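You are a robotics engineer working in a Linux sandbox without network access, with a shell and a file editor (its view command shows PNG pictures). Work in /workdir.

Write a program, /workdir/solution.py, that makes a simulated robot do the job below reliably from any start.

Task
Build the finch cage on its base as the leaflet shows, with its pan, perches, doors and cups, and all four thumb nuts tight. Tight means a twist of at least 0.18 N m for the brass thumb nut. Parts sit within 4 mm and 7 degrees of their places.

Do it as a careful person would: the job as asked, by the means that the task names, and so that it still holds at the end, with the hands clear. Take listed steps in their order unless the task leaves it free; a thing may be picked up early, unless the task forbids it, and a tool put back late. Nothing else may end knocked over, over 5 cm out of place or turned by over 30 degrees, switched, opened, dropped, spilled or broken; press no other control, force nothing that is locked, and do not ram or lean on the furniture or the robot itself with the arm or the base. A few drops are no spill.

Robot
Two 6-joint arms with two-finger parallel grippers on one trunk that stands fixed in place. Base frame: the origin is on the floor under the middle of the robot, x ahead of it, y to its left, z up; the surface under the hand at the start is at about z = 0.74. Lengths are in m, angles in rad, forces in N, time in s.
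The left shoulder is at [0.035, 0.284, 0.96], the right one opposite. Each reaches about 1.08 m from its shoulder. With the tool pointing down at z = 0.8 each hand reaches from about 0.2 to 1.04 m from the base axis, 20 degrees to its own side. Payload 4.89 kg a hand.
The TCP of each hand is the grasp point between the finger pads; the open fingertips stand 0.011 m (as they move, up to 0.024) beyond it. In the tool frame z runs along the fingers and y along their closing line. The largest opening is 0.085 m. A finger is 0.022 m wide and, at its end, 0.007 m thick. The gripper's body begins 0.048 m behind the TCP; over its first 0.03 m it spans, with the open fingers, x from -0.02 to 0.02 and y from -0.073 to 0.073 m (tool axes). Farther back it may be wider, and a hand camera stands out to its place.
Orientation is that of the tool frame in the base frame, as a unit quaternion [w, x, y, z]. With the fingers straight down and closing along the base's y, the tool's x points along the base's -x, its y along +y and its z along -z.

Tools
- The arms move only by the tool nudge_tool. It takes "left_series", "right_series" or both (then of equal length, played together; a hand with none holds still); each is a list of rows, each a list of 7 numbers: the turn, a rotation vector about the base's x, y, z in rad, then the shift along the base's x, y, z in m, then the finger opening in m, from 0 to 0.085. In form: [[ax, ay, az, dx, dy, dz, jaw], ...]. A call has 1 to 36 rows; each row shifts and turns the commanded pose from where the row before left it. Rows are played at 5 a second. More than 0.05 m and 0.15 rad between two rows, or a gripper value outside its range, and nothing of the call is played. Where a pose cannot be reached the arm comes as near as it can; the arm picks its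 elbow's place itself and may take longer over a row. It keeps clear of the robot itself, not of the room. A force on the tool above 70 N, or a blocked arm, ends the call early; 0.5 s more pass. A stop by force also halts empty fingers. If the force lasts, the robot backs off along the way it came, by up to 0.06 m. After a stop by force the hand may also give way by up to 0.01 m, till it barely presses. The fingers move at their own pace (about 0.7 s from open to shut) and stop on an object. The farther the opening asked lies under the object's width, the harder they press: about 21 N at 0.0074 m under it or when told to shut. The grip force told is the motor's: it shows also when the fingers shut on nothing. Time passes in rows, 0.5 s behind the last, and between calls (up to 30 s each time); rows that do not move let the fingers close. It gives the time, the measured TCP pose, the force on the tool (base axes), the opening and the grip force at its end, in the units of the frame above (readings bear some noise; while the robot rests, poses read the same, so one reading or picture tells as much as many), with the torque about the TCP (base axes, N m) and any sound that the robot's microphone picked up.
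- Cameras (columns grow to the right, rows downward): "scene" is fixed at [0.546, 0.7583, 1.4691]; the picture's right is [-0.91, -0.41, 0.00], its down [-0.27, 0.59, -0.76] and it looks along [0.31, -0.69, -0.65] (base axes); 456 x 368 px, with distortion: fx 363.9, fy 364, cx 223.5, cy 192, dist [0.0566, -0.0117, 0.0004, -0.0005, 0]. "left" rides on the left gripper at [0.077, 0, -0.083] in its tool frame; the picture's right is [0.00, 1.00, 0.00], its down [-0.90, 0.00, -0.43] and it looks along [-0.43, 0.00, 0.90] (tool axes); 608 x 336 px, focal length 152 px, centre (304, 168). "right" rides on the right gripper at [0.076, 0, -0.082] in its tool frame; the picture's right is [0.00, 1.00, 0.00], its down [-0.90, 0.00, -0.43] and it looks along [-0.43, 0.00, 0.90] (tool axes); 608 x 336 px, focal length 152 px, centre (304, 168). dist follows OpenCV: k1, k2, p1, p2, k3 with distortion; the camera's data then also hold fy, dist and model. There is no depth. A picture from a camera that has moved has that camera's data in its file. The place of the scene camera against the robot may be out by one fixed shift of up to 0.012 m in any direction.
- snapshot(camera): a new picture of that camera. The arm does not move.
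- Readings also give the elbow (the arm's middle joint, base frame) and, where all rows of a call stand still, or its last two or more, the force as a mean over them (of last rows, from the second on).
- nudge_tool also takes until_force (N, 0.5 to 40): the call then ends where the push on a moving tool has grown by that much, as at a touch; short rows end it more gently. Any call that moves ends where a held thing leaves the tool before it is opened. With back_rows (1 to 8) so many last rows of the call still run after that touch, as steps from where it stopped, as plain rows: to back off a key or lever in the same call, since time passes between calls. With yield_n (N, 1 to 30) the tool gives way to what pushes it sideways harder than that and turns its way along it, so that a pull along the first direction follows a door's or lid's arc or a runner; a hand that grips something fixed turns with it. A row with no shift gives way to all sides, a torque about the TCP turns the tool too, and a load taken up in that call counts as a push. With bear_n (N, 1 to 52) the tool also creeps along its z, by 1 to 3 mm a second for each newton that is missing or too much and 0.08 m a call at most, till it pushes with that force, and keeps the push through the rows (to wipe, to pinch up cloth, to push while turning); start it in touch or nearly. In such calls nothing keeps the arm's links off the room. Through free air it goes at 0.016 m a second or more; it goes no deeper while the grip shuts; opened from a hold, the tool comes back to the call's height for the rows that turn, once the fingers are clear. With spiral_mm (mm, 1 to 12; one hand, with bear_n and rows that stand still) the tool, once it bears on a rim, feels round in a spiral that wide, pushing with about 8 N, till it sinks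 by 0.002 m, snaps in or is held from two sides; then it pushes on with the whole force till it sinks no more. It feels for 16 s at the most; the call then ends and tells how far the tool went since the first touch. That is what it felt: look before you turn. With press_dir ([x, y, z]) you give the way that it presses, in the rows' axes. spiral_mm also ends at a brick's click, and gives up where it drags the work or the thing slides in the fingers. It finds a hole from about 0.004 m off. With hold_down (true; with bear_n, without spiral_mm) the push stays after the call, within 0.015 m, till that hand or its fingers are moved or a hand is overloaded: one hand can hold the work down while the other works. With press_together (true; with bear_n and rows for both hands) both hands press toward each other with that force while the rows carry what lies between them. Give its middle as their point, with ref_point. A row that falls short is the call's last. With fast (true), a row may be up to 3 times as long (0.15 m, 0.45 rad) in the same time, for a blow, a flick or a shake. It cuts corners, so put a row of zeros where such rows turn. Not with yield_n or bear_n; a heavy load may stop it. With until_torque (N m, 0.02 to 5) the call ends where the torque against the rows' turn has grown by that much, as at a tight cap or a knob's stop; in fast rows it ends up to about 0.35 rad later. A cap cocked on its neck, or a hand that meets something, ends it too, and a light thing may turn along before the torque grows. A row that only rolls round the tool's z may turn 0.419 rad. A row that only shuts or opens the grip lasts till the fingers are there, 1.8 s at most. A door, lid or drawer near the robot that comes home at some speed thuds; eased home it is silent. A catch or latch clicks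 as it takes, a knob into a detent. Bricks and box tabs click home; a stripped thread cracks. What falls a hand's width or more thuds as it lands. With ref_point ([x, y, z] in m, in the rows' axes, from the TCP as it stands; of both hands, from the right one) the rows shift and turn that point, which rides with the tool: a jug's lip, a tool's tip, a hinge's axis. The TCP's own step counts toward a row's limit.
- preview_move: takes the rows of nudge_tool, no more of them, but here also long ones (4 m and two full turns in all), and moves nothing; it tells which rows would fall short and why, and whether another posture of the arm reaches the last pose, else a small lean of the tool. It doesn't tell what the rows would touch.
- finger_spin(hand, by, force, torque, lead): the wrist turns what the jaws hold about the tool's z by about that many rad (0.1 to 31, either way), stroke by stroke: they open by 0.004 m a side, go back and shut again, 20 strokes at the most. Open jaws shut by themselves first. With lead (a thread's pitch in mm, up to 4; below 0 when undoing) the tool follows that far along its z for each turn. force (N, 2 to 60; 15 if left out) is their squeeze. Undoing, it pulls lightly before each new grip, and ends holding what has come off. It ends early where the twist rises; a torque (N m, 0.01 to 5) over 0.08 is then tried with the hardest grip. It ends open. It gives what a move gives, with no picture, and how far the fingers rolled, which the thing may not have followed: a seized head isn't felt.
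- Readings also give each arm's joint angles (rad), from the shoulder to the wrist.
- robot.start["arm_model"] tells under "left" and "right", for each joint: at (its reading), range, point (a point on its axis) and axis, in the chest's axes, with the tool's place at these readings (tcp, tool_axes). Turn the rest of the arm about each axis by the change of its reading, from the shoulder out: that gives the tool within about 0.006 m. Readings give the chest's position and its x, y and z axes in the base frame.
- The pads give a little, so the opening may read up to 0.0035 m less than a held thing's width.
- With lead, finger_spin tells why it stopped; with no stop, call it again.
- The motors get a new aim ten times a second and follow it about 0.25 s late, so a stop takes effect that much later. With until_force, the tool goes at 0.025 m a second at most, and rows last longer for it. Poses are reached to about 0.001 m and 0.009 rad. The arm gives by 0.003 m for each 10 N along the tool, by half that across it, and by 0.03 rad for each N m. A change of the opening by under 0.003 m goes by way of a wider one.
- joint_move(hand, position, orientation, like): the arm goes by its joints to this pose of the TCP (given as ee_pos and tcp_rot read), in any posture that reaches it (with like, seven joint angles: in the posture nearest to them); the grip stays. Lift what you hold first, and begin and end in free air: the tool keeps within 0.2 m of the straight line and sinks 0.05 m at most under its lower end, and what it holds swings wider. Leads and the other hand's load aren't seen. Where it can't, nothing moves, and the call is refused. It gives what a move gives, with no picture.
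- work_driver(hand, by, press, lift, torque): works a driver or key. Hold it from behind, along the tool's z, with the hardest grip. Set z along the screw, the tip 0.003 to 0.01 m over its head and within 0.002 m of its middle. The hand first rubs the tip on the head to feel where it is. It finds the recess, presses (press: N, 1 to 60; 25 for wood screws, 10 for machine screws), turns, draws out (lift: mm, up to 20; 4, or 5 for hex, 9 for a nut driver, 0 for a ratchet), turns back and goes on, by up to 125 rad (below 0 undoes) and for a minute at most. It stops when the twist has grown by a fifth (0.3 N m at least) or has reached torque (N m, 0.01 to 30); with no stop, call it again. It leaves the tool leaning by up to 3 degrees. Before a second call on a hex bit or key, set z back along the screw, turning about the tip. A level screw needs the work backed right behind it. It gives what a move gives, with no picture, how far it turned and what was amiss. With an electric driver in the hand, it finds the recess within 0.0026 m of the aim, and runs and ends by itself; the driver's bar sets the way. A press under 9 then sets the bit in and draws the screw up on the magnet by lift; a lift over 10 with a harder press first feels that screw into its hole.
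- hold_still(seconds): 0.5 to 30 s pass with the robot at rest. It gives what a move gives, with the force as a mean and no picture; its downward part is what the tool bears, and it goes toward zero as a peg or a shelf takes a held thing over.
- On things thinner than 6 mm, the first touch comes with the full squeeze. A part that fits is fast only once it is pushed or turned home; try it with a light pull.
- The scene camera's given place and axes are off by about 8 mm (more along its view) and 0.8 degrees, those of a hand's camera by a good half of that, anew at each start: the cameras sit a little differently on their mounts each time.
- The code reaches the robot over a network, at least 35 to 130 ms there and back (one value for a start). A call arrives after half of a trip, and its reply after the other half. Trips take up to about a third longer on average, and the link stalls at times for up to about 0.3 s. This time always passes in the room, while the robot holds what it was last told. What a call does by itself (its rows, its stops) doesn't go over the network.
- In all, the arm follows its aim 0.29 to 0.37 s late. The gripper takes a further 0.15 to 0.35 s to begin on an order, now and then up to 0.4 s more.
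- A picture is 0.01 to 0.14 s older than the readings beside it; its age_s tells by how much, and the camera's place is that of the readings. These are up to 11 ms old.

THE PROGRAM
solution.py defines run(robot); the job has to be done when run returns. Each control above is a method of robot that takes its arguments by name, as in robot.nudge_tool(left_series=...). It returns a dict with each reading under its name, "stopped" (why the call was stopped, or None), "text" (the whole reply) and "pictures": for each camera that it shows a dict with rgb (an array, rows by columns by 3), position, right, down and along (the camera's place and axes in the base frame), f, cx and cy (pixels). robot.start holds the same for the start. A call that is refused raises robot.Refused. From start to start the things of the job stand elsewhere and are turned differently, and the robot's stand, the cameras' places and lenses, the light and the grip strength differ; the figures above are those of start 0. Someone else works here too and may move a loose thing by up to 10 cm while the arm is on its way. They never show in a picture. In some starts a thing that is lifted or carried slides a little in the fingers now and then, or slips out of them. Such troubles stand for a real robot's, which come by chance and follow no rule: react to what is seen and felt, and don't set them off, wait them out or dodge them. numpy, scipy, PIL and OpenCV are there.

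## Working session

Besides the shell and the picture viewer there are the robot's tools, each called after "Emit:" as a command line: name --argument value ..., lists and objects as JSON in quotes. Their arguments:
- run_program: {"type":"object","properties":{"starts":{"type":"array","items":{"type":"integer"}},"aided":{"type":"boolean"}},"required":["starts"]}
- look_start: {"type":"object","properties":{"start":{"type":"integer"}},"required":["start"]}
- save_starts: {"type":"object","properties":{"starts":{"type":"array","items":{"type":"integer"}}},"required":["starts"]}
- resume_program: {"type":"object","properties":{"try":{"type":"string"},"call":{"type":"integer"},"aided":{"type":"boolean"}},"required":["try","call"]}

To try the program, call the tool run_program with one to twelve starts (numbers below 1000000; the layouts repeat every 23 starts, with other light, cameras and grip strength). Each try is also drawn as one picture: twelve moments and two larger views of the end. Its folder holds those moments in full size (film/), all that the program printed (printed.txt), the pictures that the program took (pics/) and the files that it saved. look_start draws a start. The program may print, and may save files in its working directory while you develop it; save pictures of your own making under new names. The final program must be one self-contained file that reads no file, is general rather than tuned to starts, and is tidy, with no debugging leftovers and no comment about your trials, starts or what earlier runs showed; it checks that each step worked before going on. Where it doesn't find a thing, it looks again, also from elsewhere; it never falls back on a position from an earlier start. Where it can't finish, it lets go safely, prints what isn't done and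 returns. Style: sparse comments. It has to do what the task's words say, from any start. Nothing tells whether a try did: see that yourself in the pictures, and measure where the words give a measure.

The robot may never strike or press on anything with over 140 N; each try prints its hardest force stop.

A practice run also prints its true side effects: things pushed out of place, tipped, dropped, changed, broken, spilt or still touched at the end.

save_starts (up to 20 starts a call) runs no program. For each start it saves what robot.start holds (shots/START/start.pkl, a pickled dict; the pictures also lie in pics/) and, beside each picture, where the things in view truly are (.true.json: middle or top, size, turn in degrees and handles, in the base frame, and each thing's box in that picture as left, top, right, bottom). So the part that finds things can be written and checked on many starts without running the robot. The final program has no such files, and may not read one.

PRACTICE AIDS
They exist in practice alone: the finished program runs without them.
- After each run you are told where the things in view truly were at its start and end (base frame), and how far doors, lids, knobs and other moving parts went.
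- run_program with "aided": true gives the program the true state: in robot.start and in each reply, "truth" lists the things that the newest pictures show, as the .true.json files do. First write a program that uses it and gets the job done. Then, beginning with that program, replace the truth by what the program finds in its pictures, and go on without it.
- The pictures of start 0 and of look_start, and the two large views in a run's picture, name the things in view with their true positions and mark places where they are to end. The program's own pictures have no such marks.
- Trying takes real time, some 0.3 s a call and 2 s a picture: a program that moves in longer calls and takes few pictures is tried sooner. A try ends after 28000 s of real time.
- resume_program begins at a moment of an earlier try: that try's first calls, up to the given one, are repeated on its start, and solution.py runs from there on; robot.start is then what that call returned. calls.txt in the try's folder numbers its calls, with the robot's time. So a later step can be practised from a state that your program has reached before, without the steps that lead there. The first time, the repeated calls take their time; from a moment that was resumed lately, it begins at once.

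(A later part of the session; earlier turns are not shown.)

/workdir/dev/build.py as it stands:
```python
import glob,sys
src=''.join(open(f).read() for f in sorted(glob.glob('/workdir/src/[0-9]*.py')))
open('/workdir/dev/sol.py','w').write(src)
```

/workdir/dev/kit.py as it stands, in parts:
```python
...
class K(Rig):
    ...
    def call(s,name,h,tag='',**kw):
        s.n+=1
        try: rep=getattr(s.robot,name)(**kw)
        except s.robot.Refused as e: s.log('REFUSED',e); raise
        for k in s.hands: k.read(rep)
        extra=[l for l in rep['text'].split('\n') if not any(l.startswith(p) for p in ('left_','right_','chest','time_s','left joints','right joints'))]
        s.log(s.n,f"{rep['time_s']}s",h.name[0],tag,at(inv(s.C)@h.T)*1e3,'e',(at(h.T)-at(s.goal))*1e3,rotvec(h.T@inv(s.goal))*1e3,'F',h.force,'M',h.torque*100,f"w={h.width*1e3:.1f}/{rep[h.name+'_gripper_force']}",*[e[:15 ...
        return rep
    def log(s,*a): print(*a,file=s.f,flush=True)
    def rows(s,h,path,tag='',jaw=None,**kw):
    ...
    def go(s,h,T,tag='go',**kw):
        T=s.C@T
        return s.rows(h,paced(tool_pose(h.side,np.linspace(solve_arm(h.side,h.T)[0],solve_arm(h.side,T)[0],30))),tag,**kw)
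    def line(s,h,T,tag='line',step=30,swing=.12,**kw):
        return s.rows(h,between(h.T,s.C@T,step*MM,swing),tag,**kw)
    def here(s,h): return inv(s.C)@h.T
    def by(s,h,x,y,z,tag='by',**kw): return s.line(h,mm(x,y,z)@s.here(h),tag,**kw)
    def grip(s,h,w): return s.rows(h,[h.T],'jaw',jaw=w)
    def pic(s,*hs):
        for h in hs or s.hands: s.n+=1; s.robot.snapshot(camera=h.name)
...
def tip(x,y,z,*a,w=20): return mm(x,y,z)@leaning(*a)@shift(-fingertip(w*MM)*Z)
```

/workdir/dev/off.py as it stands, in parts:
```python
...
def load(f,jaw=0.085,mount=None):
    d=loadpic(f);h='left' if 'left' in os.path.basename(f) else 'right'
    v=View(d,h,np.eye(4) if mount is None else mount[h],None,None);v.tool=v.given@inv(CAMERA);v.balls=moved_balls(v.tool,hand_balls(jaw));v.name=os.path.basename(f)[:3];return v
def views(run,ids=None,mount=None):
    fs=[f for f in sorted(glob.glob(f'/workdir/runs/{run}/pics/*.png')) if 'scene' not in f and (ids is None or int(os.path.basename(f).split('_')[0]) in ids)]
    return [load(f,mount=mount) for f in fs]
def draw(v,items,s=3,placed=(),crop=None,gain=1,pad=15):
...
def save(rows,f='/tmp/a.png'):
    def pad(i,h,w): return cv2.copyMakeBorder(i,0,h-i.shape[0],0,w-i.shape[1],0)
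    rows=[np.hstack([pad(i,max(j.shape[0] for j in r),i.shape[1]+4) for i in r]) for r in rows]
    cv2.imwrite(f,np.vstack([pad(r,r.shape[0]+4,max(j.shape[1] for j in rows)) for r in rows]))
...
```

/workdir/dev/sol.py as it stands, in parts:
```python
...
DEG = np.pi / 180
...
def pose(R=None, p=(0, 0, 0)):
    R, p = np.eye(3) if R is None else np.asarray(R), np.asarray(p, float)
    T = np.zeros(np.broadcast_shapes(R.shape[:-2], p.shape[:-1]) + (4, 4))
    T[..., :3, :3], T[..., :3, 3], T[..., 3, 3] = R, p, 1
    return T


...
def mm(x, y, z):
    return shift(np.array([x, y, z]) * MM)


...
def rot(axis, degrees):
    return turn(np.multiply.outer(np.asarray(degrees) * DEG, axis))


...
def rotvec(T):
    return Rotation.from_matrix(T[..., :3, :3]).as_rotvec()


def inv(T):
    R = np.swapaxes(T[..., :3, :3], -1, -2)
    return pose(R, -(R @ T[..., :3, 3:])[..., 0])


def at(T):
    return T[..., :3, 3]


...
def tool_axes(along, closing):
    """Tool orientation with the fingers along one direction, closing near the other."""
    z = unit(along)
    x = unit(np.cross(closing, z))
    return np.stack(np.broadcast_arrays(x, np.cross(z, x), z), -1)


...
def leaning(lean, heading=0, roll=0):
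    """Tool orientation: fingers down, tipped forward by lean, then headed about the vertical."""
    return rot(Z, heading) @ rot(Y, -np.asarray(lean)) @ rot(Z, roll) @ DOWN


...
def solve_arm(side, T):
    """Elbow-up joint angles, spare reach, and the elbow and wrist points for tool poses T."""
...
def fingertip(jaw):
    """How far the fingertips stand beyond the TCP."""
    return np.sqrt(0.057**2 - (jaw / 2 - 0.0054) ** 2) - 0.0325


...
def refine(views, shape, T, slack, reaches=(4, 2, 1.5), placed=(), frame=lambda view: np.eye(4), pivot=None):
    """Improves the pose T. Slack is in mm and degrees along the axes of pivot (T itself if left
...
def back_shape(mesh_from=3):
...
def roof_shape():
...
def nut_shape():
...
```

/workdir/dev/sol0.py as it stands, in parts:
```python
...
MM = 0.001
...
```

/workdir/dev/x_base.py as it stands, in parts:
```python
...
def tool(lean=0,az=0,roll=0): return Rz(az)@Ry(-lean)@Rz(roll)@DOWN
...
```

Emit:
resume_program --try "010_start2" --call 87 --aided true

```text
start 2: the program ran to its end; ended at 200 s after 54 calls; force stops 1, the hardest at 70 N; side effects: none; picture: runs/011_start2/film.png
truly, at the start (base frame, m): zinc sand pan middle [0.695, -0.05, 0.763], turned -90.0 degrees; grooved post middle [0.865, 0.175, 0.824], turned -90.0 degrees; grooved post middle [0.865, -0.275, 0.824], turned -90.0 degrees; grooved post middle [0.865, 0.237, 0.824], turned -90.0 degrees; grooved post middle [0.865, -0.337, 0.824], turned -90.0 degrees; cage front middle [0.953, 0.283, 0.821], turned -90.0 degrees; cage back middle [1.021, 0.283, 0.821], turned 90.0 degrees; ringed cage end middle [0.73, 0.342, 0.82], turned -180.0 degrees; yellow seed cup middle [1.071, 0.281, 0.771], turned 76.0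 degrees; sliding mesh door middle [0.733, 0.204, 0.763], turned -132.0 degrees; wooden perch middle [0.704, -0.315, 0.769], turned 0.0 degrees; ringed cage end middle [0.778, -0.568, 0.758], turned -4.0 degrees; blue water cup middle [0.875, -0.215, 0.771], turned -131.0 degrees; sliding mesh door middle [0.779, 0.389, 0.757], turned 10.0 degrees; wooden perch middle [0.769, -0.315, 0.769], turned 0.0 degrees; cage roof middle [1.062, -0.44, 0.776], turned -141.0 degrees
truly, at the end (base frame, m): zinc sand pan middle [0.829, -0.05, 0.769], turned -90.0 degrees; grooved post middle [0.925, 0.051, 0.854], turned -92.0 degrees; grooved post middle [0.925, -0.151, 0.854], turned -92.0 degrees; grooved post middle [0.796, 0.05, 0.854], turned -90.0 degrees; grooved post middle [0.795, -0.149, 0.854], turned -90.0 degrees; cage front middle [0.953, 0.283, 0.821], turned -90.0 degrees; cage back middle [0.903, -0.051, 0.819], turned 88.0 degrees; ringed cage end middle [0.73, 0.342, 0.82], turned -180.0 degrees; yellow seed cup middle [1.071, 0.281, 0.771], turned 76.0 degrees; sliding mesh door middle [0.733, 0.204, 0.763], turned -132.0 degrees; wooden perch middle [0.704, -0.315, 0.769], turned 0.0 degrees; ringed cage end middle [0.778, -0.568, 0.758], turned -4.0 degrees; blue water cup middle [0.875, -0.215, 0.771], turned -131.0 degrees; sliding mesh door middle [0.779, 0.389, 0.757], turned 10.0 degrees; wooden perch middle [0.769, -0.315, 0.769], turned 0.0 degrees; cage roof middle [1.062, -0.44, 0.776], turned -141.0 degrees
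```

```bash
cd /workdir; cat > dev/lg <<'E'
#!/bin/bash
sed 's/  */ /g; s/\[ /[/g; s/ \]/]/g' $(ls -d /workdir/runs/* | tail -1)/log.txt | grep -v " go \| look "
E
chmod +x dev/lg; dev/lg
```

```text
UNREACH 1.1102230246251565e-16
3 142.2s l line [126.3 377.8 121.7] e [-0.7 0.3 -0.4] [3.2 -0.7 3.1] F [1.1 0. 0.2] M [2. -1. -1.] w=40.3/0.0
4 143.9s l line [138.6 377.3 110.7] e [-0.4 -0.2 0.6] [-2. -0.7 -6.9] F [-0.4 0. -0.8] M [2. 0. 2.] w=40.3/0.1
7 145.7s l jaw [138.9 377.3 110.2] e [0.3 0. -0.5] [0. 0. 0.] F [1.3 0.3 0.6] M [3. -1. 1.] w=21.3/23.2
10 148.3s l by [139.4 377.1 149.9] e [0.5 -0.2 -0.3] [-1.9 1.9 -0.6] F [0. 0.5 -0.8] M [1. 5. 2.] w=21.3/23.2
UNREACH 3.6128313366523557e-06
12 153.1s l line [54.6 377.6 315.9] e [0.1 0.1 -0.5] [6.3 -8.1 -0.2] F [0. 0. -0.4] M [0. 2. 0.] w=21.3/23.9
17 159.1s l line [39.5 51.7 314.4] e [-0. 7.2 24.] [4.5 -1.8 20.1] F [0.2 0.9 -1.5] M [1. 5. -1.] w=22.0/24.1 stopped in row 3 (left hand): F's line, as far along as th
20 161.6s l by [38.7 51.9 285.] e [-0.8 0.2 122.6] [1.9 -2.5 0.6] F [0. -0.4 -0.8] M [1. 3. -1.] w=22.0/23.6 stopped in row 5 (left hand): F's line, as far along as th
23 163.2s l jaw [39.9 51.6 285.1] e [1.2 -0.3 0.1] [0. 0. 0.] F [-0.4 -0.1 -0.1] M [2. 1. -2.] w=40.3/0.1
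24 164.3s l by [14.5 52.1 310.4] e [-0.4 0.5 0.3] [0. 0. 0.] F [0.3 0.4 0.] M [-2. -2. -1.] w=40.3/0.0
25 165.8s l by [14.3 51.9 429.7] e [-0.2 -0.2 -0.7] [-0. 1.9 0.] F [0.3 0.3 0.8] M [1. 2. -1.] w=40.3/0.1
UNREACH 1.1102230246251565e-16
30 171.3s l line [65.8 144.3 308.2] e [11.1 -188.7 245.2] [-110.7 82.8 -63.] F [-1.4 -3.3 3.1] M [-11. 3. -6.] w=55.9/2.5 stops so far: 1, the hardest at 70 N stopped in row 1 (left hand): the force on the tool changed by as much as was asked (hand on the other arm); the commanded pose now lies on the row's 
31 172.3s l line [65.6 145. 309.2] e [-1.1 -188. 258.2] [-114.4 82.8 -64.4] F [-0.3 -0.8 0.7] M [-3. 3. -1.] w=55.4/0.4 stops so far: 1, the hardest at 70 N stopped in row 2 (left hand): the force on the tool changed by as much as was asked (hand on the other arm); the commanded pose now lies on the row's 
34 174.3s l jaw [65.9 145.5 309.3] e [0.3 0.5 0.1] [10.7 -2.2 -0.4] F [0.5 -0.4 -0.3] M [0. -6. 0.] w=0.0/18.6 stops so far: 1, the hardest at 70 N
37 176.8s l by [65.1 145.1 348.4] e [-0.8 -0.4 -0.9] [0. 0. 0.] F [-0.2 -0.1 0.] M [1. 0. -3.] w=0.0/19.1 stops so far: 1, the hardest at 70 N
UNREACH 0.00039131657400215403
39 182.1s l line [54.2 333.9 257.5] e [-0.2 0.9 0.1] [-3.9 4. 5.] F [0.3 -0.6 0.2] M [1. -3. 2.] w=0.0/18.7 stops so far: 1, the hardest at 70 N
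44 188.3s l line [-90.3 -0.7 230.7] e [0.3 -0.7 -0.7] [3.9 4. -5.] F [-0.4 -0.2 0.2] M [1. -1. -1.] w=0.0/18.7 stops so far: 1, the hardest at 70 N
47 195.3s l by [-91.1 -0.6 78.9] e [-0.8 0.1 0.2] [0. 0. 0.] F [-0.3 -0.2 -0.7] M [4. 0. 1.] w=0.0/18.9 stops so far: 1, the hardest at 70 N
50 197.2s l jaw [-91.1 -0.6 78.8] e [0. 0. -0.1] [-0.7 -0. 1.9] F [0.1 0.1 0.5] M [1. 1. 3.] w=55.0/0.1 stops so far: 1, the hardest at 70 N
51 198.4s l by [-115.8 -0.8 103.7] e [0.3 -0.2 -0.1] [-3.8 -3.8 -1.4] F [0.3 0. -0.2] M [1. 2. 1.] w=55.0/0.1 stops so far: 1, the hardest at 70 N
52 199.9s l by [-116.2 -0.7 224.2] e [-0.4 0.1 0.5] [0. 0. 0.] F [0. 0. 0.9] M [-1. 1. -1.] w=55.0/0.1 stops so far: 1, the hardest at 70 N
```

```bash
cd /workdir; cat > /tmp/t.py <<'E'
import sys; sys.path.insert(0,'/workdir/dev')
from off import *
M=pickle.load(open('/workdir/dev/mounts.pkl','rb'))['005_start2']
V=views('011_start2',mount=M); print([v.name+v.hand[0] for v in V])
V=V[2:] if V[0].name=='000' else V
C=mm(860,-50,752)
B=back_shape(); P=C@mm(169.5,333,0)@rot(Z,-90)@rot(X,2.6)
P,a=refine(V[2:4],B,P,(3,3,3,2,2,2));g0=inv(V[2].tool)@P;print(a,at(inv(C)@P)*1e3)
T,a=refine(V[4:6],B,V[4].tool@g0,(3,3,3,2,2,2));print(a,at(inv(V[4].tool@g0)@T)*1e3,rotvec(inv(V[4].tool@g0)@T)/DEG)
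save([[draw(V[2],[(B,P)],s=2,crop=(100,0,550,300)),draw(V[3],[(B,P)],s=3,crop=(150,30,450,230))],[draw(V[4],[(B,T)],s=2,crop=(100,0,550,300)),draw(V[7],[],s=2,crop=(80,0,530,300))]])
E
python3 /tmp/t.py
```

```text
['113l', '114r', '116l', '117r', '122l', '123r', '128l', '129r', '131l', '132r', '136l', '137r', '143l', '144r', '146l', '147r', '152l', '153r', '157l', '158r', '161l', '162r', '166l', '167r']
0.5076119969304018 [170.48 332.37  -0.57]
0.5724920354569851 [-0.23 -0.61  0.3 ] [0.14 0.19 0.11]
```

View /tmp/a.png

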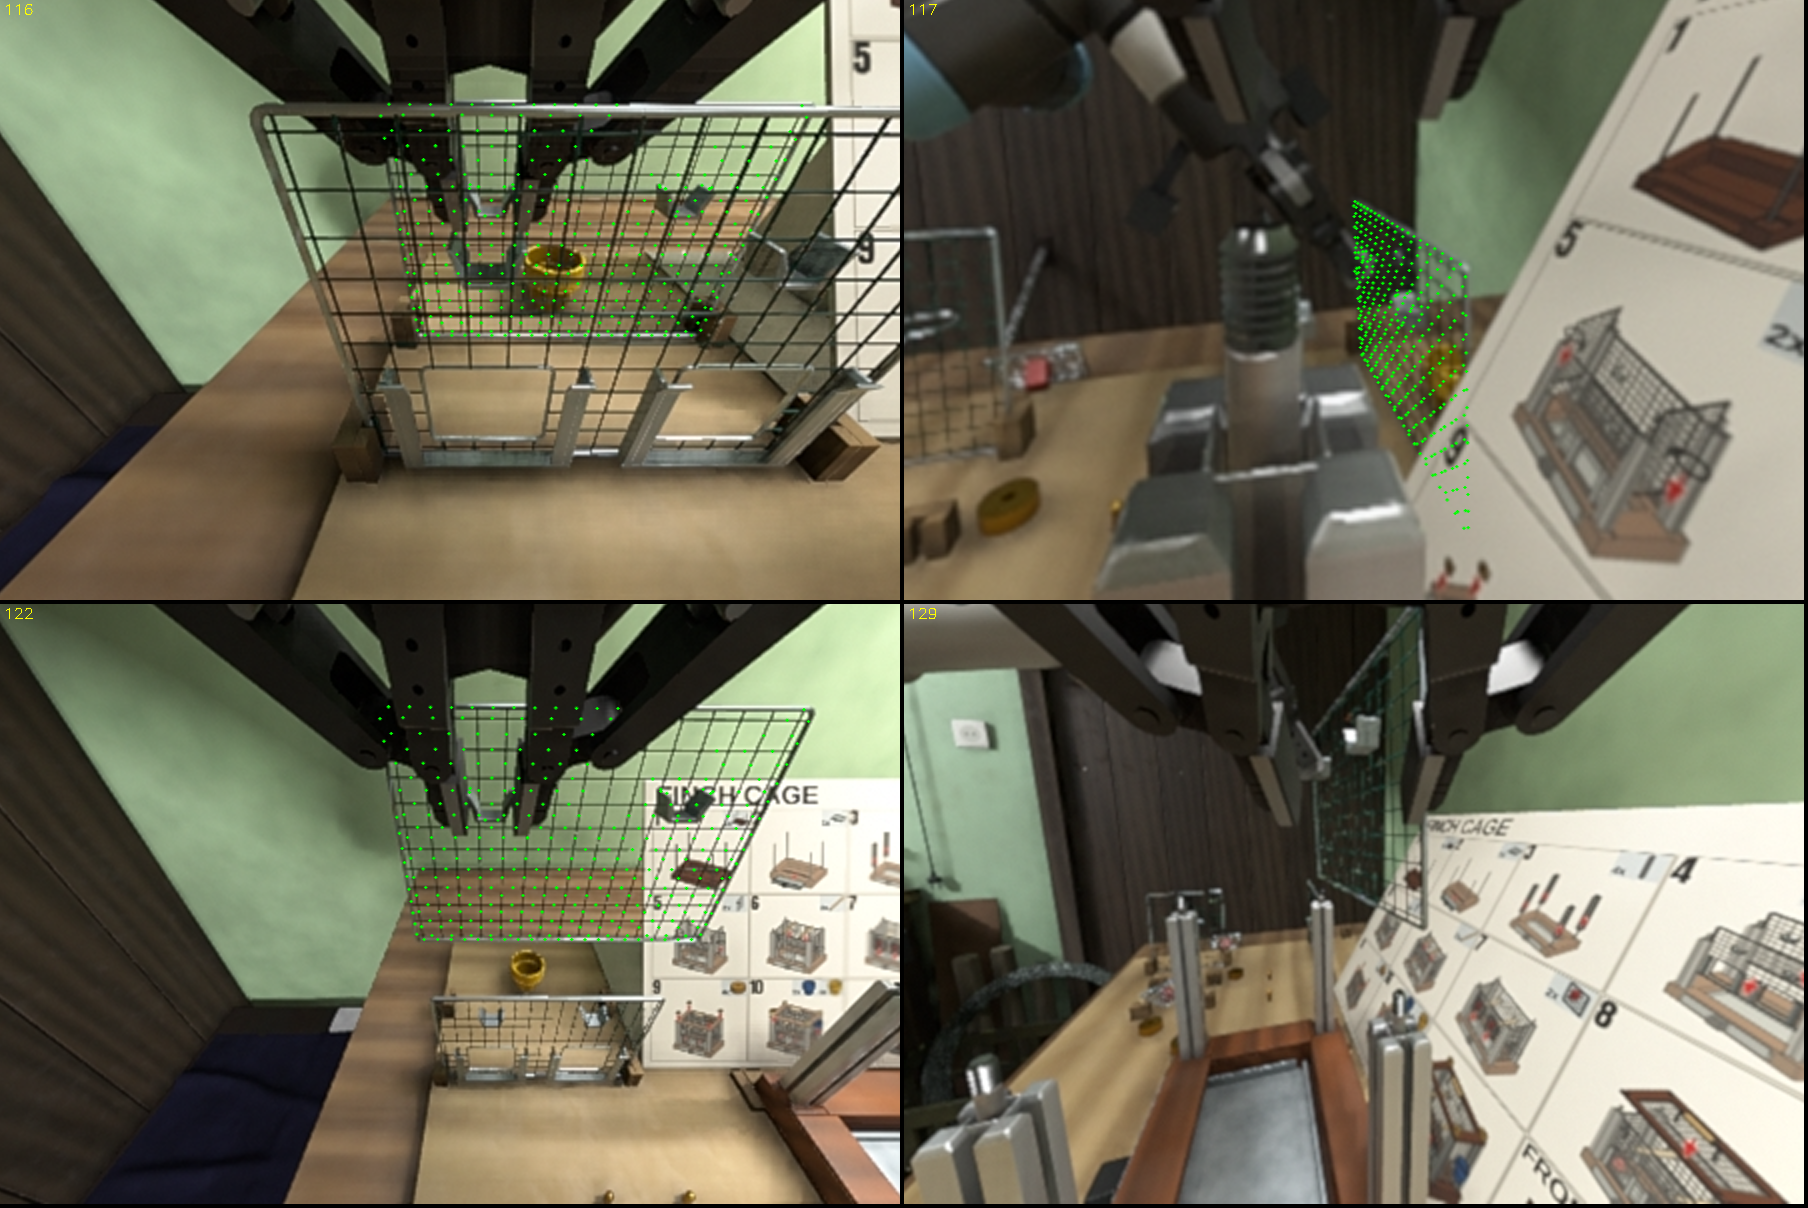

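```bash
cd /workdir
cat > solution.py <<'E'
import sys; sys.path.insert(0,'/workdir/dev')
from kit import *
import pickle
def run(robot):
    k=K(robot,mm(860,-50,752)); L,R=k.hands
    M=pickle.load(open('/workdir/dev/mounts.pkl','rb'))['005_start2']
    for h in k.hands: h.mount=M[h.name]
    def snap(h): k.n+=1; return k.snap(h)
    S=roof_shape(); P=mm(202,-390,0)@rot(Z,-51)
    g=mm(0,0,41.5)@pose(tool_axes((rot(Z,51)@leaning(35,-5))[:3,2],X))
    z=g[:3,2]; g=mm(0,0,41.5)@pose(tool_axes(z,-np.cross(z,Y)*np.sign(np.cross(z,Y)[0])))@mm(0,0,-9)
    k.go(R,mm(-60,0,130)@P@g,jaw=45); V=[snap(R)]; k.line(R,mm(-25,0,45)@P@g); V.append(snap(R))
    P,a=refine(V,S,k.C@P,(4,4,.5,.3,.3,2),(6,4,3,2,1.5)); P=inv(k.C)@P; k.log(a,at(P)*1e3,rotvec(P)/DEG)
    k.line(R,P@g,step=8,until_force=4); k.grip(R,0); k.by(R,0,0,20,step=10); k.by(R,-40,0,200)
    k.go(R,mm(0,0,215)@g); k.line(R,mm(0,0,195)@g,step=5); v=snap(R)
    T,a=refine([v],S,R.T@inv(g),(2,2,2,2,2,2),(6,4,3,2,1.5)); k.log(a,at(inv(k.C)@T)*1e3,rotvec(T)/DEG*10); g=inv(T)@R.T
    k.line(R,mm(0,0,192)@g,step=2,yield_n=30); k.line(R,mm(0,0,191)@g,step=2,yield_n=30); k.pic()
    k.line(R,mm(0,0,168)@g,step=1.5,until_force=5,yield_n=30); k.pic()
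    k.grip(R,40); k.line(R,k.here(R)@mm(0,0,-60)); k.pic(R); k.go(R,mm(-200,-250,300)@leaning(40,50))
    G=tip(-136.4,194.2,3.5,0,0,-90,w=26)
    k.go(L,mm(0,0,90)@G,jaw=40); k.line(L,mm(0,0,20)@G); k.line(L,G,step=4,until_force=4); k.grip(L,0); g=inv(mm(-136.4,194.2,0))@k.here(L); g[0,3]=0
    k.pic(L); k.by(L,0,0,215); k.line(L,mm(-65,100,200)@g); k.line(L,mm(-65,100,193)@g,step=2,yield_n=30); k.line(L,mm(-65,100,191)@g,step=2,yield_n=30); k.pic(); k.log(at(g)*1e3)
    k.line(L,mm(-65,100,180)@g,step=1,until_force=3,yield_n=30); k.pic()
    for i in range(8):
        rep=k.call('finger_spin',L,'spin',hand='left',by=6.3,lead=1.0,force=15)
    k.pic()
E
```

```text
(no output)
```

Emit:
resume_program --try "010_start2" --call 87 --aided true

```text
start 2: the program ran to its end; ended at 414 s after 46 calls; force stops 0; side effects: none; picture: runs/012_start2/film.png
truly, at the start (base frame, m): zinc sand pan middle [0.695, -0.05, 0.763], turned -90.0 degrees; grooved post middle [0.865, 0.175, 0.824], turned -90.0 degrees; grooved post middle [0.865, -0.275, 0.824], turned -90.0 degrees; grooved post middle [0.865, 0.237, 0.824], turned -90.0 degrees; grooved post middle [0.865, -0.337, 0.824], turned -90.0 degrees; cage front middle [0.953, 0.283, 0.821], turned -90.0 degrees; cage back middle [1.021, 0.283, 0.821], turned 90.0 degrees; ringed cage end middle [0.73, 0.342, 0.82], turned -180.0 degrees; yellow seed cup middle [1.071, 0.281, 0.771], turned 76.0 degrees; sliding mesh door middle [0.733, 0.204, 0.763], turned -132.0 degrees; wooden perch middle [0.704, -0.315, 0.769], turned 0.0 degrees; ringed cage end middle [0.778, -0.568, 0.758], turned -4.0 degrees; blue water cup middle [0.875, -0.215, 0.771], turned -131.0 degrees; sliding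 mesh door middle [0.779, 0.389, 0.757], turned 10.0 degrees; wooden perch middle [0.769, -0.315, 0.769], turned 0.0 degrees; cage roof middle [1.062, -0.44, 0.776], turned -141.0 degrees
truly, at the end (base frame, m): zinc sand pan middle [0.829, -0.05, 0.769], turned -90.0 degrees; grooved post middle [0.926, 0.05, 0.854], turned -94.0 degrees; grooved post middle [0.925, -0.15, 0.854], turned -90.0 degrees; grooved post middle [0.795, 0.049, 0.854], turned -90.0 degrees; grooved post middle [0.795, -0.15, 0.854], turned -89.0 degrees; cage front middle [0.952, 0.283, 0.821], turned -90.0 degrees; cage back middle [1.019, 0.283, 0.82], turned 90.0 degrees; ringed cage end middle [0.73, 0.343, 0.819], turned 180.0 degrees; yellow seed cup middle [1.071, 0.281, 0.771], turned 76.0 degrees; sliding mesh door middle [0.733, 0.204, 0.763], turned -132.0 degrees; wooden perch middle [0.704, -0.315, 0.769], turned 0.0 degrees; ringed cage end middle [0.778, -0.568, 0.758], turned -4.0 degrees; blue water cup middle [0.875, -0.215, 0.771], turned -131.0 degrees; sliding mesh door middle [0.779, 0.389, 0.757], turned 10.0 degrees; wooden perch middle [0.769, -0.315, 0.769], turned 0.0 degrees; cage roof middle [0.861, -0.051, 0.95], turned -90.0 degrees
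```

```bash
cd /workdir; dev/lg
```

```text
3 136.8s r line [171.5 -388. 93.3] e [-0.4 1.6 -0.6] [-1.2 -4.2 3.3] F [0.3 0.6 -0.2] M [-4. -3. -3.] w=45.1/0.1
0.7565314668346881 [201.8 -389.5 -0.2] [-0.1 -0.1 -51.1]
5 139.7s r line [196.3 -389.2 47.5] e [-0.3 -0.2 -1.1] [2.6 -1.9 -1.8] F [0. 0.8 0.] M [0. 0. -2.] w=45.1/0.1
6 141.2s r jaw [196.2 -389.4 47.6] e [-0.1 -0.2 0.1] [-1.5 -1.5 -1.6] F [0.1 0.7 -0.3] M [-2. -8. 1.] w=15.6/23.9
7 142.4s r by [196.3 -389.5 68.3] e [0.1 -0.1 0.7] [0.8 3.3 1.3] F [1.3 0.1 -0.3] M [-1. 1. 1.] w=15.6/24.0
8 144.5s r by [157. -390.1 267.8] e [0.7 -0.6 -0.5] [0. 0. 0.] F [0.2 -0.1 -0.2] M [-3. 4. 1.] w=15.6/23.6
10 149.2s r line [-3.9 -5.5 244.4] e [-0.3 -1.8 0.5] [2.2 0.9 -2.2] F [0.1 0.2 0.3] M [19. 10. -7.] w=15.6/24.0
0.761051798462929 [0.8 -2.4 196.8] [-14.4 -34.7 -12.5]
12 150.6s r line [-1.8 -3.5 238.7] e [-0. 0.8 -1.] [-6.2 1.1 -0.9] F [-0.2 -0.1 -1.3] M [3. 3. 1.] w=15.6/23.7
13 151.6s r line [-2.1 -4.7 238.3] e [-0.3 -0.4 -0.4] [0.1 0.4 7.7] F [-1. -0.1 0.] M [-6. 0. -1.] w=15.6/23.5
16 155.4s r line [-2.4 -4.7 221.4] e [-0.6 -0.4 5.7] [6.5 -0.9 -3.3] F [-0.2 0.9 1.4] M [0. -5. 0.] w=15.6/23.1 stopped in row 16 (right hand): F's line, as far along as 
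19 157.2s r jaw [-2.4 -4.7 221.4] e [0. 0. 0.] [0. 0. 0.] F [0.2 0.9 0.1] M [0. 3. 4.] w=40.4/0.0
20 158.3s r line [-22.7 -31. 271.7] e [0.2 0.5 0.7] [0.1 -2.7 -0.6] F [0.9 0.7 0.1] M [-1. 1. 3.] w=40.4/0.0
24 165.4s l line [-136.3 193.6 48.2] e [0.1 -0.6 0.7] [2.8 0. -1.4] F [0.8 0.3 0.4] M [0. -2. -2.] w=40.3/0.0
25 167.4s l line [-135.8 194.8 27.2] e [0.6 0.6 -0.3] [-7.1 1.4 -2.8] F [-0.1 0.2 0.3] M [4. 1. 2.] w=40.3/0.0
26 168.7s l jaw [-135.7 194.8 27.3] e [0.1 0. 0.1] [0. 0. 0.] F [1.3 0.2 0.4] M [1. 2. 2.] w=25.6/24.5
28 171.1s l by [-135.1 194.7 241.9] e [0.6 -0.1 -0.4] [0. 0. 0.] F [0. 0.4 -0.5] M [-3. 3. 0.] w=25.6/23.7
29 172.7s l line [-66. 101.3 226.8] e [-1. 0.7 -0.5] [0. 0. 0.] F [-0.4 -0.3 -1.5] M [-3. -1. -1.] w=25.6/23.3
30 174.2s l line [-65.2 100.5 221.3] e [-0.2 -0.1 1.] [0. 0. 0.] F [0.2 0. -0.1] M [-4. -1. 1.] w=25.6/23.8
31 175.3s l line [-65. 100.4 218.1] e [0. -0.2 -0.2] [0. 0. 0.] F [-0.3 0.2 -0.9] M [2. 2. 2.] w=25.6/24.4
[0. 0.6 27.3]
34 177.0s l line [-65.2 100.4 215.] e [-0.2 -0.2 7.7] [0. 0. 2.8] F [-0.3 0.1 0.7] M [3. -1. 3.] w=25.6/24.1 stopped in row 5 (left hand): F's line, as far along as th
37 206.0s l spin [-65.3 100. 214.1] e [-0.3 -0.6 6.8] [-0. 5.6 -14.2] F [0.4 -0.2 -0.1] M [-1. -1. 2.] w=38.4/0.1 fingers rolled: 6.301 strokes: 3
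38 235.3s l spin [-65. 99.8 213.1] e [0. -0.8 5.8] [1.4 12.6 -39.6] F [0.4 -0.1 0.2] M [3. 1. 1.] w=38.4/0.1 fingers rolled: 6.301 strokes: 3
39 264.6s l spin [-64.9 100.2 212.] e [0.1 -0.4 4.7] [-4.3 15.4 -58.1] F [0.1 -0.2 0.1] M [0. 0. -3.] w=38.4/0.1 fingers rolled: 6.301 strokes: 3
40 294.0s l spin [-64.7 100.1 211.] e [0.3 -0.5 3.7] [-1.4 21. -75.] F [0.5 -0.6 0.7] M [1. -3. -3.] w=38.4/0.0 fingers rolled: 6.301 strokes: 3
41 323.0s l spin [-64.7 99.5 210.5] e [0.3 -1.1 3.2] [-5.7 28. -92.] F [-0.8 0.4 -0.6] M [-3. 0. -1.] w=38.4/0.1 fingers rolled: 6.301 strokes: 3
42 352.3s l spin [-64.5 99.2 210.1] e [0.5 -1.4 2.8] [-8.5 33.6 -104.8] F [-0.3 -0.6 0.1] M [-2. 1. 2.] w=38.4/0.0 fingers rolled: 6.301 strokes: 3
43 373.8s l spin [-64.5 99.6 209.8] e [0.5 -1. 2.5] [-19.3 22.4 -587.] F [0.8 -0.1 0.2] M [2. 1. -2.] w=38.4/0.1 fingers rolled: 0.506 strokes: 3 stopped: it turns too hard, or the strokes slip, at about 0.34 N m
44 413.6s l spin [-63.9 100.8 209.3] e [1.1 0.2 2.] [-17.9 23.8 -603.1] F [-0.4 0.1 0.5] M [0. 1. 0.] w=38.4/0.1 fingers rolled: 6.301 strokes: 5
```

```bash
cd /workdir; cat > /tmp/t.py <<'E'
import sys; sys.path.insert(0,'/workdir/dev')
from off import *
M=pickle.load(open('/workdir/dev/mounts.pkl','rb'))['005_start2']
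V=views('012_start2',mount=M); print([v.name+v.hand[0] for v in V])
C=mm(860,-50,752)
Lv=[v for v in V if v.hand=='left'];Rv=[v for v in V if v.hand=='right']
T,a=refine(Lv[-1:],nut_shape(),C@mm(-65,100,181),(.1,.1,3,.1,.1,.01));print(at(inv(C)@T)*1e3,a)
save([[draw(Rv[3],[],s=2,crop=(100,0,550,280)),draw(Rv[5],[],s=2,crop=(100,0,550,280))],[draw(v,[],s=5,crop=(245,90,365,190)) for v in (Lv[-3],Lv[-2],Lv[-1])]])
E
python3 /tmp/t.py
```

```text
['109r', '112r', '120r', '123l', '124r', '127l', '128r', '131r', '138l', '144l', '145r', '147l', '148r', '165l', '166r']
[-64.94  99.95 182.99] 0.6391357095311918
```

View /tmp/a.png

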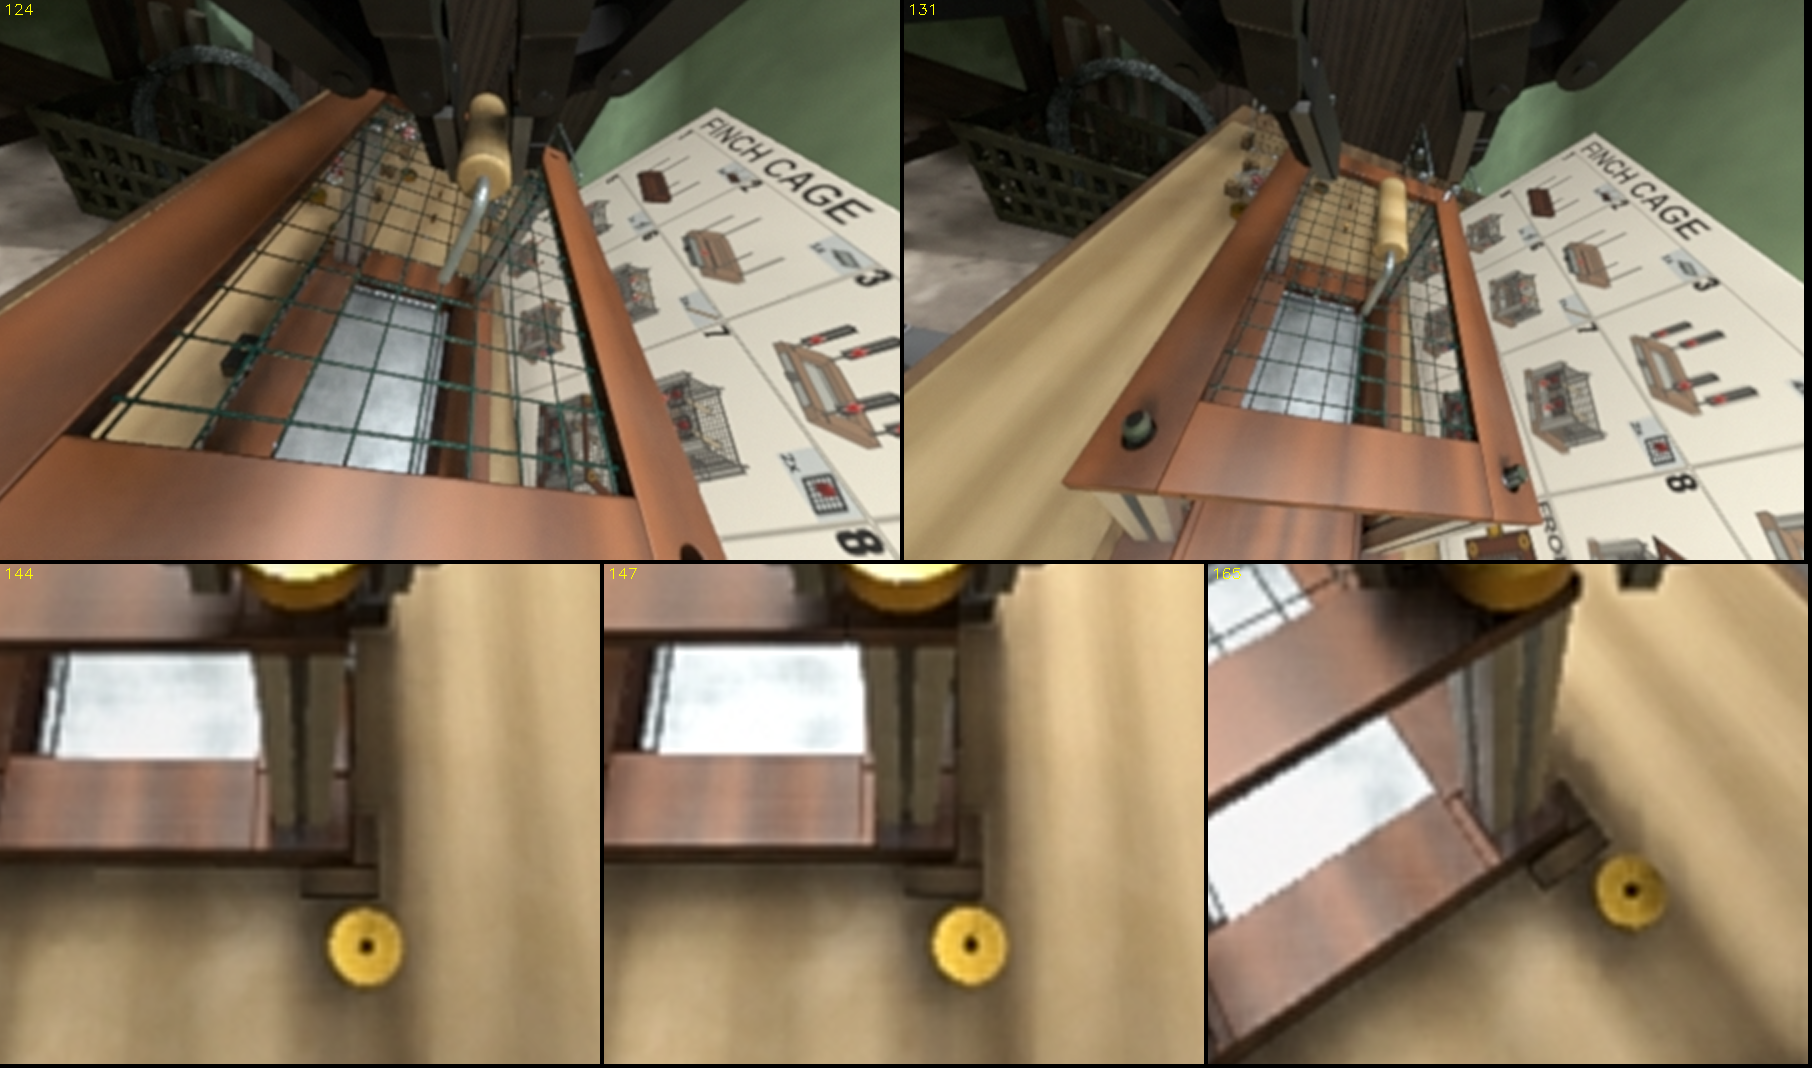

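```bash
cd /workdir
cat > solution.py <<'E'
import sys; sys.path.insert(0,'/workdir/dev')
from kit import *
def run(robot):
    k=K(robot,mm(860,-50,752)); L,R=k.hands
    def truth(h):
        k.n+=1; rep=robot.snapshot(camera=h.name); rep=rep if 'truth' in rep else k.grip(h,h.jaw/MM); k.log([t for t in rep.get('truth',[]) if 'nut' in t['name']])
    N=mm(-65,100,182)
    k.line(L,N@tip(0,0,3,0,0,-60,w=26),step=2); k.grip(L,0)
    for i in range(3):
        k.line(L,k.here(L)@rot(Z,20),swing=.04,until_torque=.25); k.grip(L,0)
    k.grip(L,40); k.by(L,0,0,40); k.line(L,mm(-150,200,250)@leaning(40,-45))
    def g(hd,lean=40): return mm(0,0,1.2)@leaning(lean,hd)@mm(-11,0,-fingertip(.026)/MM)
    P=mm(-89.2,149.7,0)
    k.line(L,mm(0,0,15)@P@g(-45),jaw=38); k.line(L,P@g(-45),step=3,until_force=4); k.grip(L,0); k.by(L,-15,15,30); k.by(L,0,0,190)
    k.line(L,mm(65,100,210)@g(20)); k.pic(L)
    for dx,dy in ((0,4),(0,3),(0,2),(0,1),(0,-2),(2,0),(-2,0),(0,0)):
        k.line(L,mm(65+dx,100+dy,193)@g(20),'up',step=4,yield_n=30); k.line(L,mm(65+dx,100+dy,183)@g(20),f'{dx},{dy}',step=1,until_force=3,yield_n=30)
    k.pic(L); z=at(k.here(L)@inv(g(20)))[2]/MM
    def arc(a,b,z0,z1,d): 
        n=int(np.ceil(abs(a-b)/d)); return [mm(65,100,z0+(z1-z0)*t)@g(a+(b-a)*t) for t in np.arange(1,n+1)/n]
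    for i in range(26):
        d,opt=[(8,{}),(14,dict(fast=True)),(22,dict(fast=True))][0 if i<2 or i>16 else i%3]
        rep=k.rows(L,arc(20,-85,z,z-.29,d),f'turn{d}',until_torque=.2,**opt); z-=.29
        hd=np.arctan2(L.T[1,2],L.T[0,2])/DEG
        if rep['stopped']: k.grip(L,0)
        k.grip(L,36); k.rows(L,arc(hd,20,z,z,22),'go',fast=True); k.grip(L,0); z=max(z,182)
    k.grip(L,36); k.by(L,0,0,20); truth(L)
E
```

```text
(no output)
```

Emit:
resume_program --try "012_start2" --call 133 --aided true

```text
start 2: the program crashed; ended at 464 s after 36 calls; force stops 0; side effects: fc nut0 is still touched; picture: runs/013_start2/film.png
truly, at the start (base frame, m): zinc sand pan middle [0.695, -0.05, 0.763], turned -90.0 degrees; grooved post middle [0.865, 0.175, 0.824], turned -90.0 degrees; grooved post middle [0.865, -0.275, 0.824], turned -90.0 degrees; grooved post middle [0.865, 0.237, 0.824], turned -90.0 degrees; grooved post middle [0.865, -0.337, 0.824], turned -90.0 degrees; cage front middle [0.953, 0.283, 0.821], turned -90.0 degrees; cage back middle [1.021, 0.283, 0.821], turned 90.0 degrees; ringed cage end middle [0.73, 0.342, 0.82], turned -180.0 degrees; yellow seed cup middle [1.071, 0.281, 0.771], turned 76.0 degrees; sliding mesh door middle [0.733, 0.204, 0.763], turned -132.0 degrees; wooden perch middle [0.704, -0.315, 0.769], turned 0.0 degrees; ringed cage end middle [0.778, -0.568, 0.758], turned -4.0 degrees; blue water cup middle [0.875, -0.215, 0.771], turned -131.0 degrees; sliding mesh door middle [0.779, 0.389, 0.757], turned 10.0 degrees; wooden perch middle [0.769, -0.315, 0.769], turned 0.0 degrees; cage roof middle [1.062, -0.44, 0.776], turned -141.0 degrees
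truly, at the end (base frame, m): zinc sand pan middle [0.829, -0.05, 0.769], turned -90.0 degrees; grooved post middle [0.925, 0.051, 0.854], turned -93.0 degrees; grooved post middle [0.925, -0.15, 0.854], turned -90.0 degrees; grooved post middle [0.795, 0.05, 0.854], turned -90.0 degrees; grooved post middle [0.796, -0.149, 0.854], turned -90.0 degrees; cage front middle [0.952, 0.283, 0.821], turned -90.0 degrees; cage back middle [1.019, 0.283, 0.82], turned 90.0 degrees; ringed cage end middle [0.73, 0.343, 0.819], turned 180.0 degrees; yellow seed cup middle [1.071, 0.281, 0.771], turned 76.0 degrees; sliding mesh door middle [0.733, 0.204, 0.763], turned -132.0 degrees; wooden perch middle [0.704, -0.315, 0.769], turned 0.0 degrees; ringed cage end middle [0.778, -0.568, 0.758], turned -4.0 degrees; blue water cup middle [0.875, -0.215, 0.771], turned -131.0 degrees; sliding mesh door middle [0.779, 0.389, 0.757], turned 10.0 degrees; wooden perch middle [0.769, -0.315, 0.769], turned 0.0 degrees; cage roof middle [0.861, -0.05, 0.95], turned -90.0 degrees
Traceback (most recent call last):
  File "solution.py", line 23, in run
    rep=k.rows(L,arc(20,-85,z,z-.29,d),f'turn{d}',until_torque=.2,**opt); z-=.29
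  File "/workdir/dev/kit.py", line 24, in rows
    rep=s.call('nudge_tool',h,tag,**{h.name+'_series':r.tolist()},**kw)
  File "/workdir/dev/kit.py", line 11, in call
    try: rep=getattr(s.robot,name)(**kw)
             ~~~~~~~~~~~~~~~~~~~~~^^^^^^
Refused: row 1 steps farther than a row can; nothing moved
```

```bash
cd /workdir; dev/lg | grep -v " up \|w=3[56]" | sed "s/stopped in //; s/(left hand)//; s/F's line.*//" | cut -c1-190
```

```text
1 416.6s l line [-65.3 99.6 208.1] e [-0.3 -0.4 -0.9] [-4.7 -4.2 -2.8] F [0.4 -0.4 0.3] M [2. -2. 3.] w=38.2/0.0
2 418.2s l jaw [-65.2 99.6 208.4] e [0.1 0. 0.3] [0. -0. -1.7] F [2. 0.4 -0.4] M [10. -7. 0.] w=25.4/23.8
3 419.7s l line [-65.2 99.7 208.3] e [0. 0.1 -0.1] [-1.3 1.5 267.4] F [0.2 0. 0.2] M [2. 0. -8.] w=25.4/23.8 row 3 : the torque grew by the amount asked; the commanded pose is now the measur
4 420.6s l jaw [-65.2 99.7 208.3] e [0. 0. 0.] [-0. 0. 4.4] F [0.5 -0.1 0.] M [-3. -8. -7.] w=25.4/24.2
5 421.7s l line [-65.2 99.7 208.3] e [0. -0. 0.] [-1.4 1.7 334.6] F [0.1 -0.2 0.] M [3. -1. -5.] w=25.4/23.4 row 3 : the torque grew by the amount asked; the commanded pose is now the measur
6 422.6s l jaw [-65.2 99.7 208.3] e [0. 0. 0.] [-0. 0. 2.8] F [-0.5 -0.7 1.3] M [5. 4. 3.] w=25.4/24.5
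7 423.6s l line [-65.2 99.8 208.3] e [0. 0.1 0.] [-1.3 1.7 331.9] F [0.6 -0.3 0.4] M [2. 1. -6.] w=25.4/24.1 row 3 : the torque grew by the amount asked; the commanded pose is now the measur
8 424.6s l jaw [-65.2 99.8 208.3] e [0. 0. 0.] [1.1 1.7 4.4] F [0.5 -0.3 0.2] M [3. 2. -5.] w=25.4/24.4
9 425.9s l jaw [-65.2 99.8 208.3] e [0. 0. 0.] [0. 0. 0.] F [0.4 0.9 0.3] M [2. 1. 1.] w=40.3/0.1
10 427.0s l by [-65.1 99.8 248.3] e [0.1 0. 0.] [0. 0. 0.] F [0. 0.5 0.2] M [1. 0. 3.] w=40.3/0.1
11 429.2s l line [-149.2 199.7 249.9] e [0.8 -0.3 -0.1] [1.4 -4.8 2.7] F [-0.2 -1. -0.5] M [-1. 0. -2.] w=40.3/0.1
12 431.5s l line [-94.9 154.4 41.8] e [-0.8 -0.2 0.2] [-4.7 1.8 1.3] F [0.1 0.4 1.] M [-2. 0. 3.] w=38.1/0.0
13 433.4s l line [-93.7 154.9 26.6] e [0.4 0.3 -0.] [2.7 1.5 0.2] F [0.1 1. 0.2] M [-2. -4. 0.] w=38.1/0.0
14 434.8s l jaw [-93.8 154.9 26.6] e [-0.1 0. 0.] [0. 0. 0.] F [-0.8 0. 0.] M [-2. 1. 3.] w=25.6/23.2
15 435.9s l by [-109.5 169.6 57.] e [-0.7 -0.3 0.4] [0. 0. 0.] F [0.9 1. -0.5] M [0. 2. -1.] w=25.6/24.2
16 438.0s l by [-108.9 171. 245.4] e [0.6 1.4 -1.6] [2.5 1. 0.4] F [-0.2 0.1 -0.1] M [-1. -1. -1.] w=25.6/23.6
17 440.8s l line [58.2 96.5 237.9] e [-0.2 -1.1 1.3] [-3.6 -0.6 -4.] F [0.7 0.5 -0.7] M [-3. 4. 0.] w=25.6/23.8
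20 444.1s l 0,4 [58.2 102.1 217.8] e [-0.2 0.5 8.2] [-2.5 -1.1 5.1] F [-0.4 -0.4 0.4] M [0. -3. -4.] w=25.6/23.9 row 5 : 
22 446.6s l 0,3 [58.7 101. 217.6] e [0.3 0.4 8.] [-3.6 -0.6 -4.] F [0.6 0.2 0.6] M [3. 0. 2.] w=25.6/24.1 row 5 : 
24 449.1s l 0,2 [58.4 99.9 217.9] e [-0. 0.3 8.3] [-3.6 -0.6 -4.] F [0.5 0.1 0.7] M [-2. -2. -4.] w=25.6/23.4 row 5 : 
26 452.1s l 0,1 [58.6 98.1 214.7] e [0.2 -0.5 5.1] [2.9 -2. 2.6] F [0.8 -0.5 -0.4] M [2. 3. -3.] w=25.1/23.9 row 8 : 
28 455.1s l 0,-2 [58.7 97.1 214.5] e [0.3 1.5 4.9] [2.9 -2. 2.6] F [0.8 1. 0.6] M [3. 2. 3.] w=25.1/24.2 row 6 : 
30 458.2s l 2,0 [59.4 97.3 214.8] e [-1. -0.3 5.2] [2.9 -2. 2.6] F [-2.5 0.9 -3.2] M [-2. 1. 1.] w=25.1/23.6 row 7 : 
32 461.3s l -2,0 [57.3 97.8 217.7] e [0.9 0.2 8.1] [2.9 -2. 2.6] F [0. 0.2 0.2] M [-1. 0. 0.] w=25.1/23.8 row 7 : 
34 464.0s l 0,0 [58.5 97.8 214.7] e [0.1 0.2 5.1] [1.7 -2.2 0.1] F [0.3 -0.1 0.5] M [3. 1. 2.] w=25.1/24.0 row 6 : 
UNREACH 0.0700661937793211
REFUSED row 1 steps farther than a row can; nothing moved
```

```bash
cd /workdir; cat > /tmp/t.py <<'E'
import sys; sys.path.insert(0,'/workdir/dev')
from kit import *
np.set_printoptions(precision=3)
def g(hd,lean=40): return mm(0,0,1.2)@leaning(lean,hd)@mm(-11,0,-fingertip(.026)/MM)
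P=np.array([mm(925,50,940)@g(h) for h in np.linspace(20,-85,15)])
print(solve_arm(1,P)[0][::2]); print(rotvec(P[1:]@inv(P[:-1]))[:2],np.diff(at(P),axis=0)[:2])
E
python3 /tmp/t.py; tail -5 runs/013_start2/log.txt; tail -3 runs/013_start2/calls.txt; python3 -c "
import pickle;d=pickle.load(open('/workdir/shots/0/start.pkl','rb'));m=d['arm_model']['left'];print(m if not isinstance(m,dict) else {k:(v if k!='joints' else [(j['at'],j['range']) for j in v]) for k,v in m.items()})" | cut -c1-900
```

```text
[[ 0.376  0.985  0.834  2.379  2.011  0.597]
 [ 0.332  0.923  0.972  2.55   1.836  0.329]
 [ 0.28   0.886  1.052  2.634  1.638  0.081]
 [ 0.224  0.871  1.078  2.637  1.435 -0.163]
 [ 0.173  0.879  1.051  2.558  1.243 -0.418]
 [ 0.131  0.909  0.968  2.393  1.077 -0.696]
 [ 0.102  0.969  0.816  2.135  0.954 -1.007]
 [ 0.086  1.082  0.545  1.77   0.885 -1.346]]
[[-0.    -0.    -0.131]
 [-0.    -0.    -0.131]] [[-0.     0.001  0.   ]
 [-0.     0.001  0.   ]]
32 461.3s l -2,0 [ 57.3  97.8 217.7] e [0.9 0.2 8.1] [ 2.9 -2.   2.6] F [0.  0.2 0.2] M [-1.  0.  0.] w=25.1/23.8 stopped in row 7 (left hand): F's line, as far along as th
33 462.3s l up [ 58.2  97.8 219.5] e [-0.2  0.2 -0.1] [ 2.9 -2.   2.6] F [ 0.3  0.3 -0.6] M [ 2. -1. -2.] w=25.1/23.9
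34 464.0s l 0,0 [ 58.5  97.8 214.7] e [0.1 0.2 5.1] [ 1.7 -2.2  0.1] F [ 0.3 -0.1  0.5] M [3. 1. 2.] w=25.1/24.0 stopped in row 6 (left hand): F's line, as far along as th
UNREACH 0.0700661937793211
REFUSED row 1 steps farther than a row can; nothing moved
166 462.3 s nudge_tool
167 464.0 s nudge_tool
168 464.1 s snapshot
{'at': [0.18326, 0.16528, 0.0, 1.54968, 1.71496, 1.5708, 0.18326], 'range': [[-2.96706, 2.96706], [-1.65806, 1.95477], [0.0, 0.0], [0.03491, 2.86234], [-1.15192, 4.76475], [-2.96706, 2.96706], [-3.05433, 3.05433]], 'point': [[0.06, 0.42, 0.0], [0.0349, 0.2843, 0.0], [0.0349, 0.2843, 0.0], [0.1275, 0.4004, 0.4192], [0.5089, 0.3297, 0.3629], [0.4858, 0.2048, 0.3629], [0.5841, 0.1866, 0.263]], 'axis': [[0.0, 0.0, -1.0], [0.1822, 0.9833, 0.0], [0.0, 0.0, 0.0], [0.1822, 0.9833, 0.0], [-0.1822, -0.9833, 0.0], [0.9833, -0.1822, 0.0001], [-0.0001, 0.0001, 1.0]], 'slides': [False, False, False, False, False, False, False], 'tcp': [0.5841, 0.1866, 0.1209], 'tool_axes': [[-1.0, 0.0, -0.0001], [0.0, 1.0, -0.0001], [0.0001, -0.0001, -1.0]]}
```

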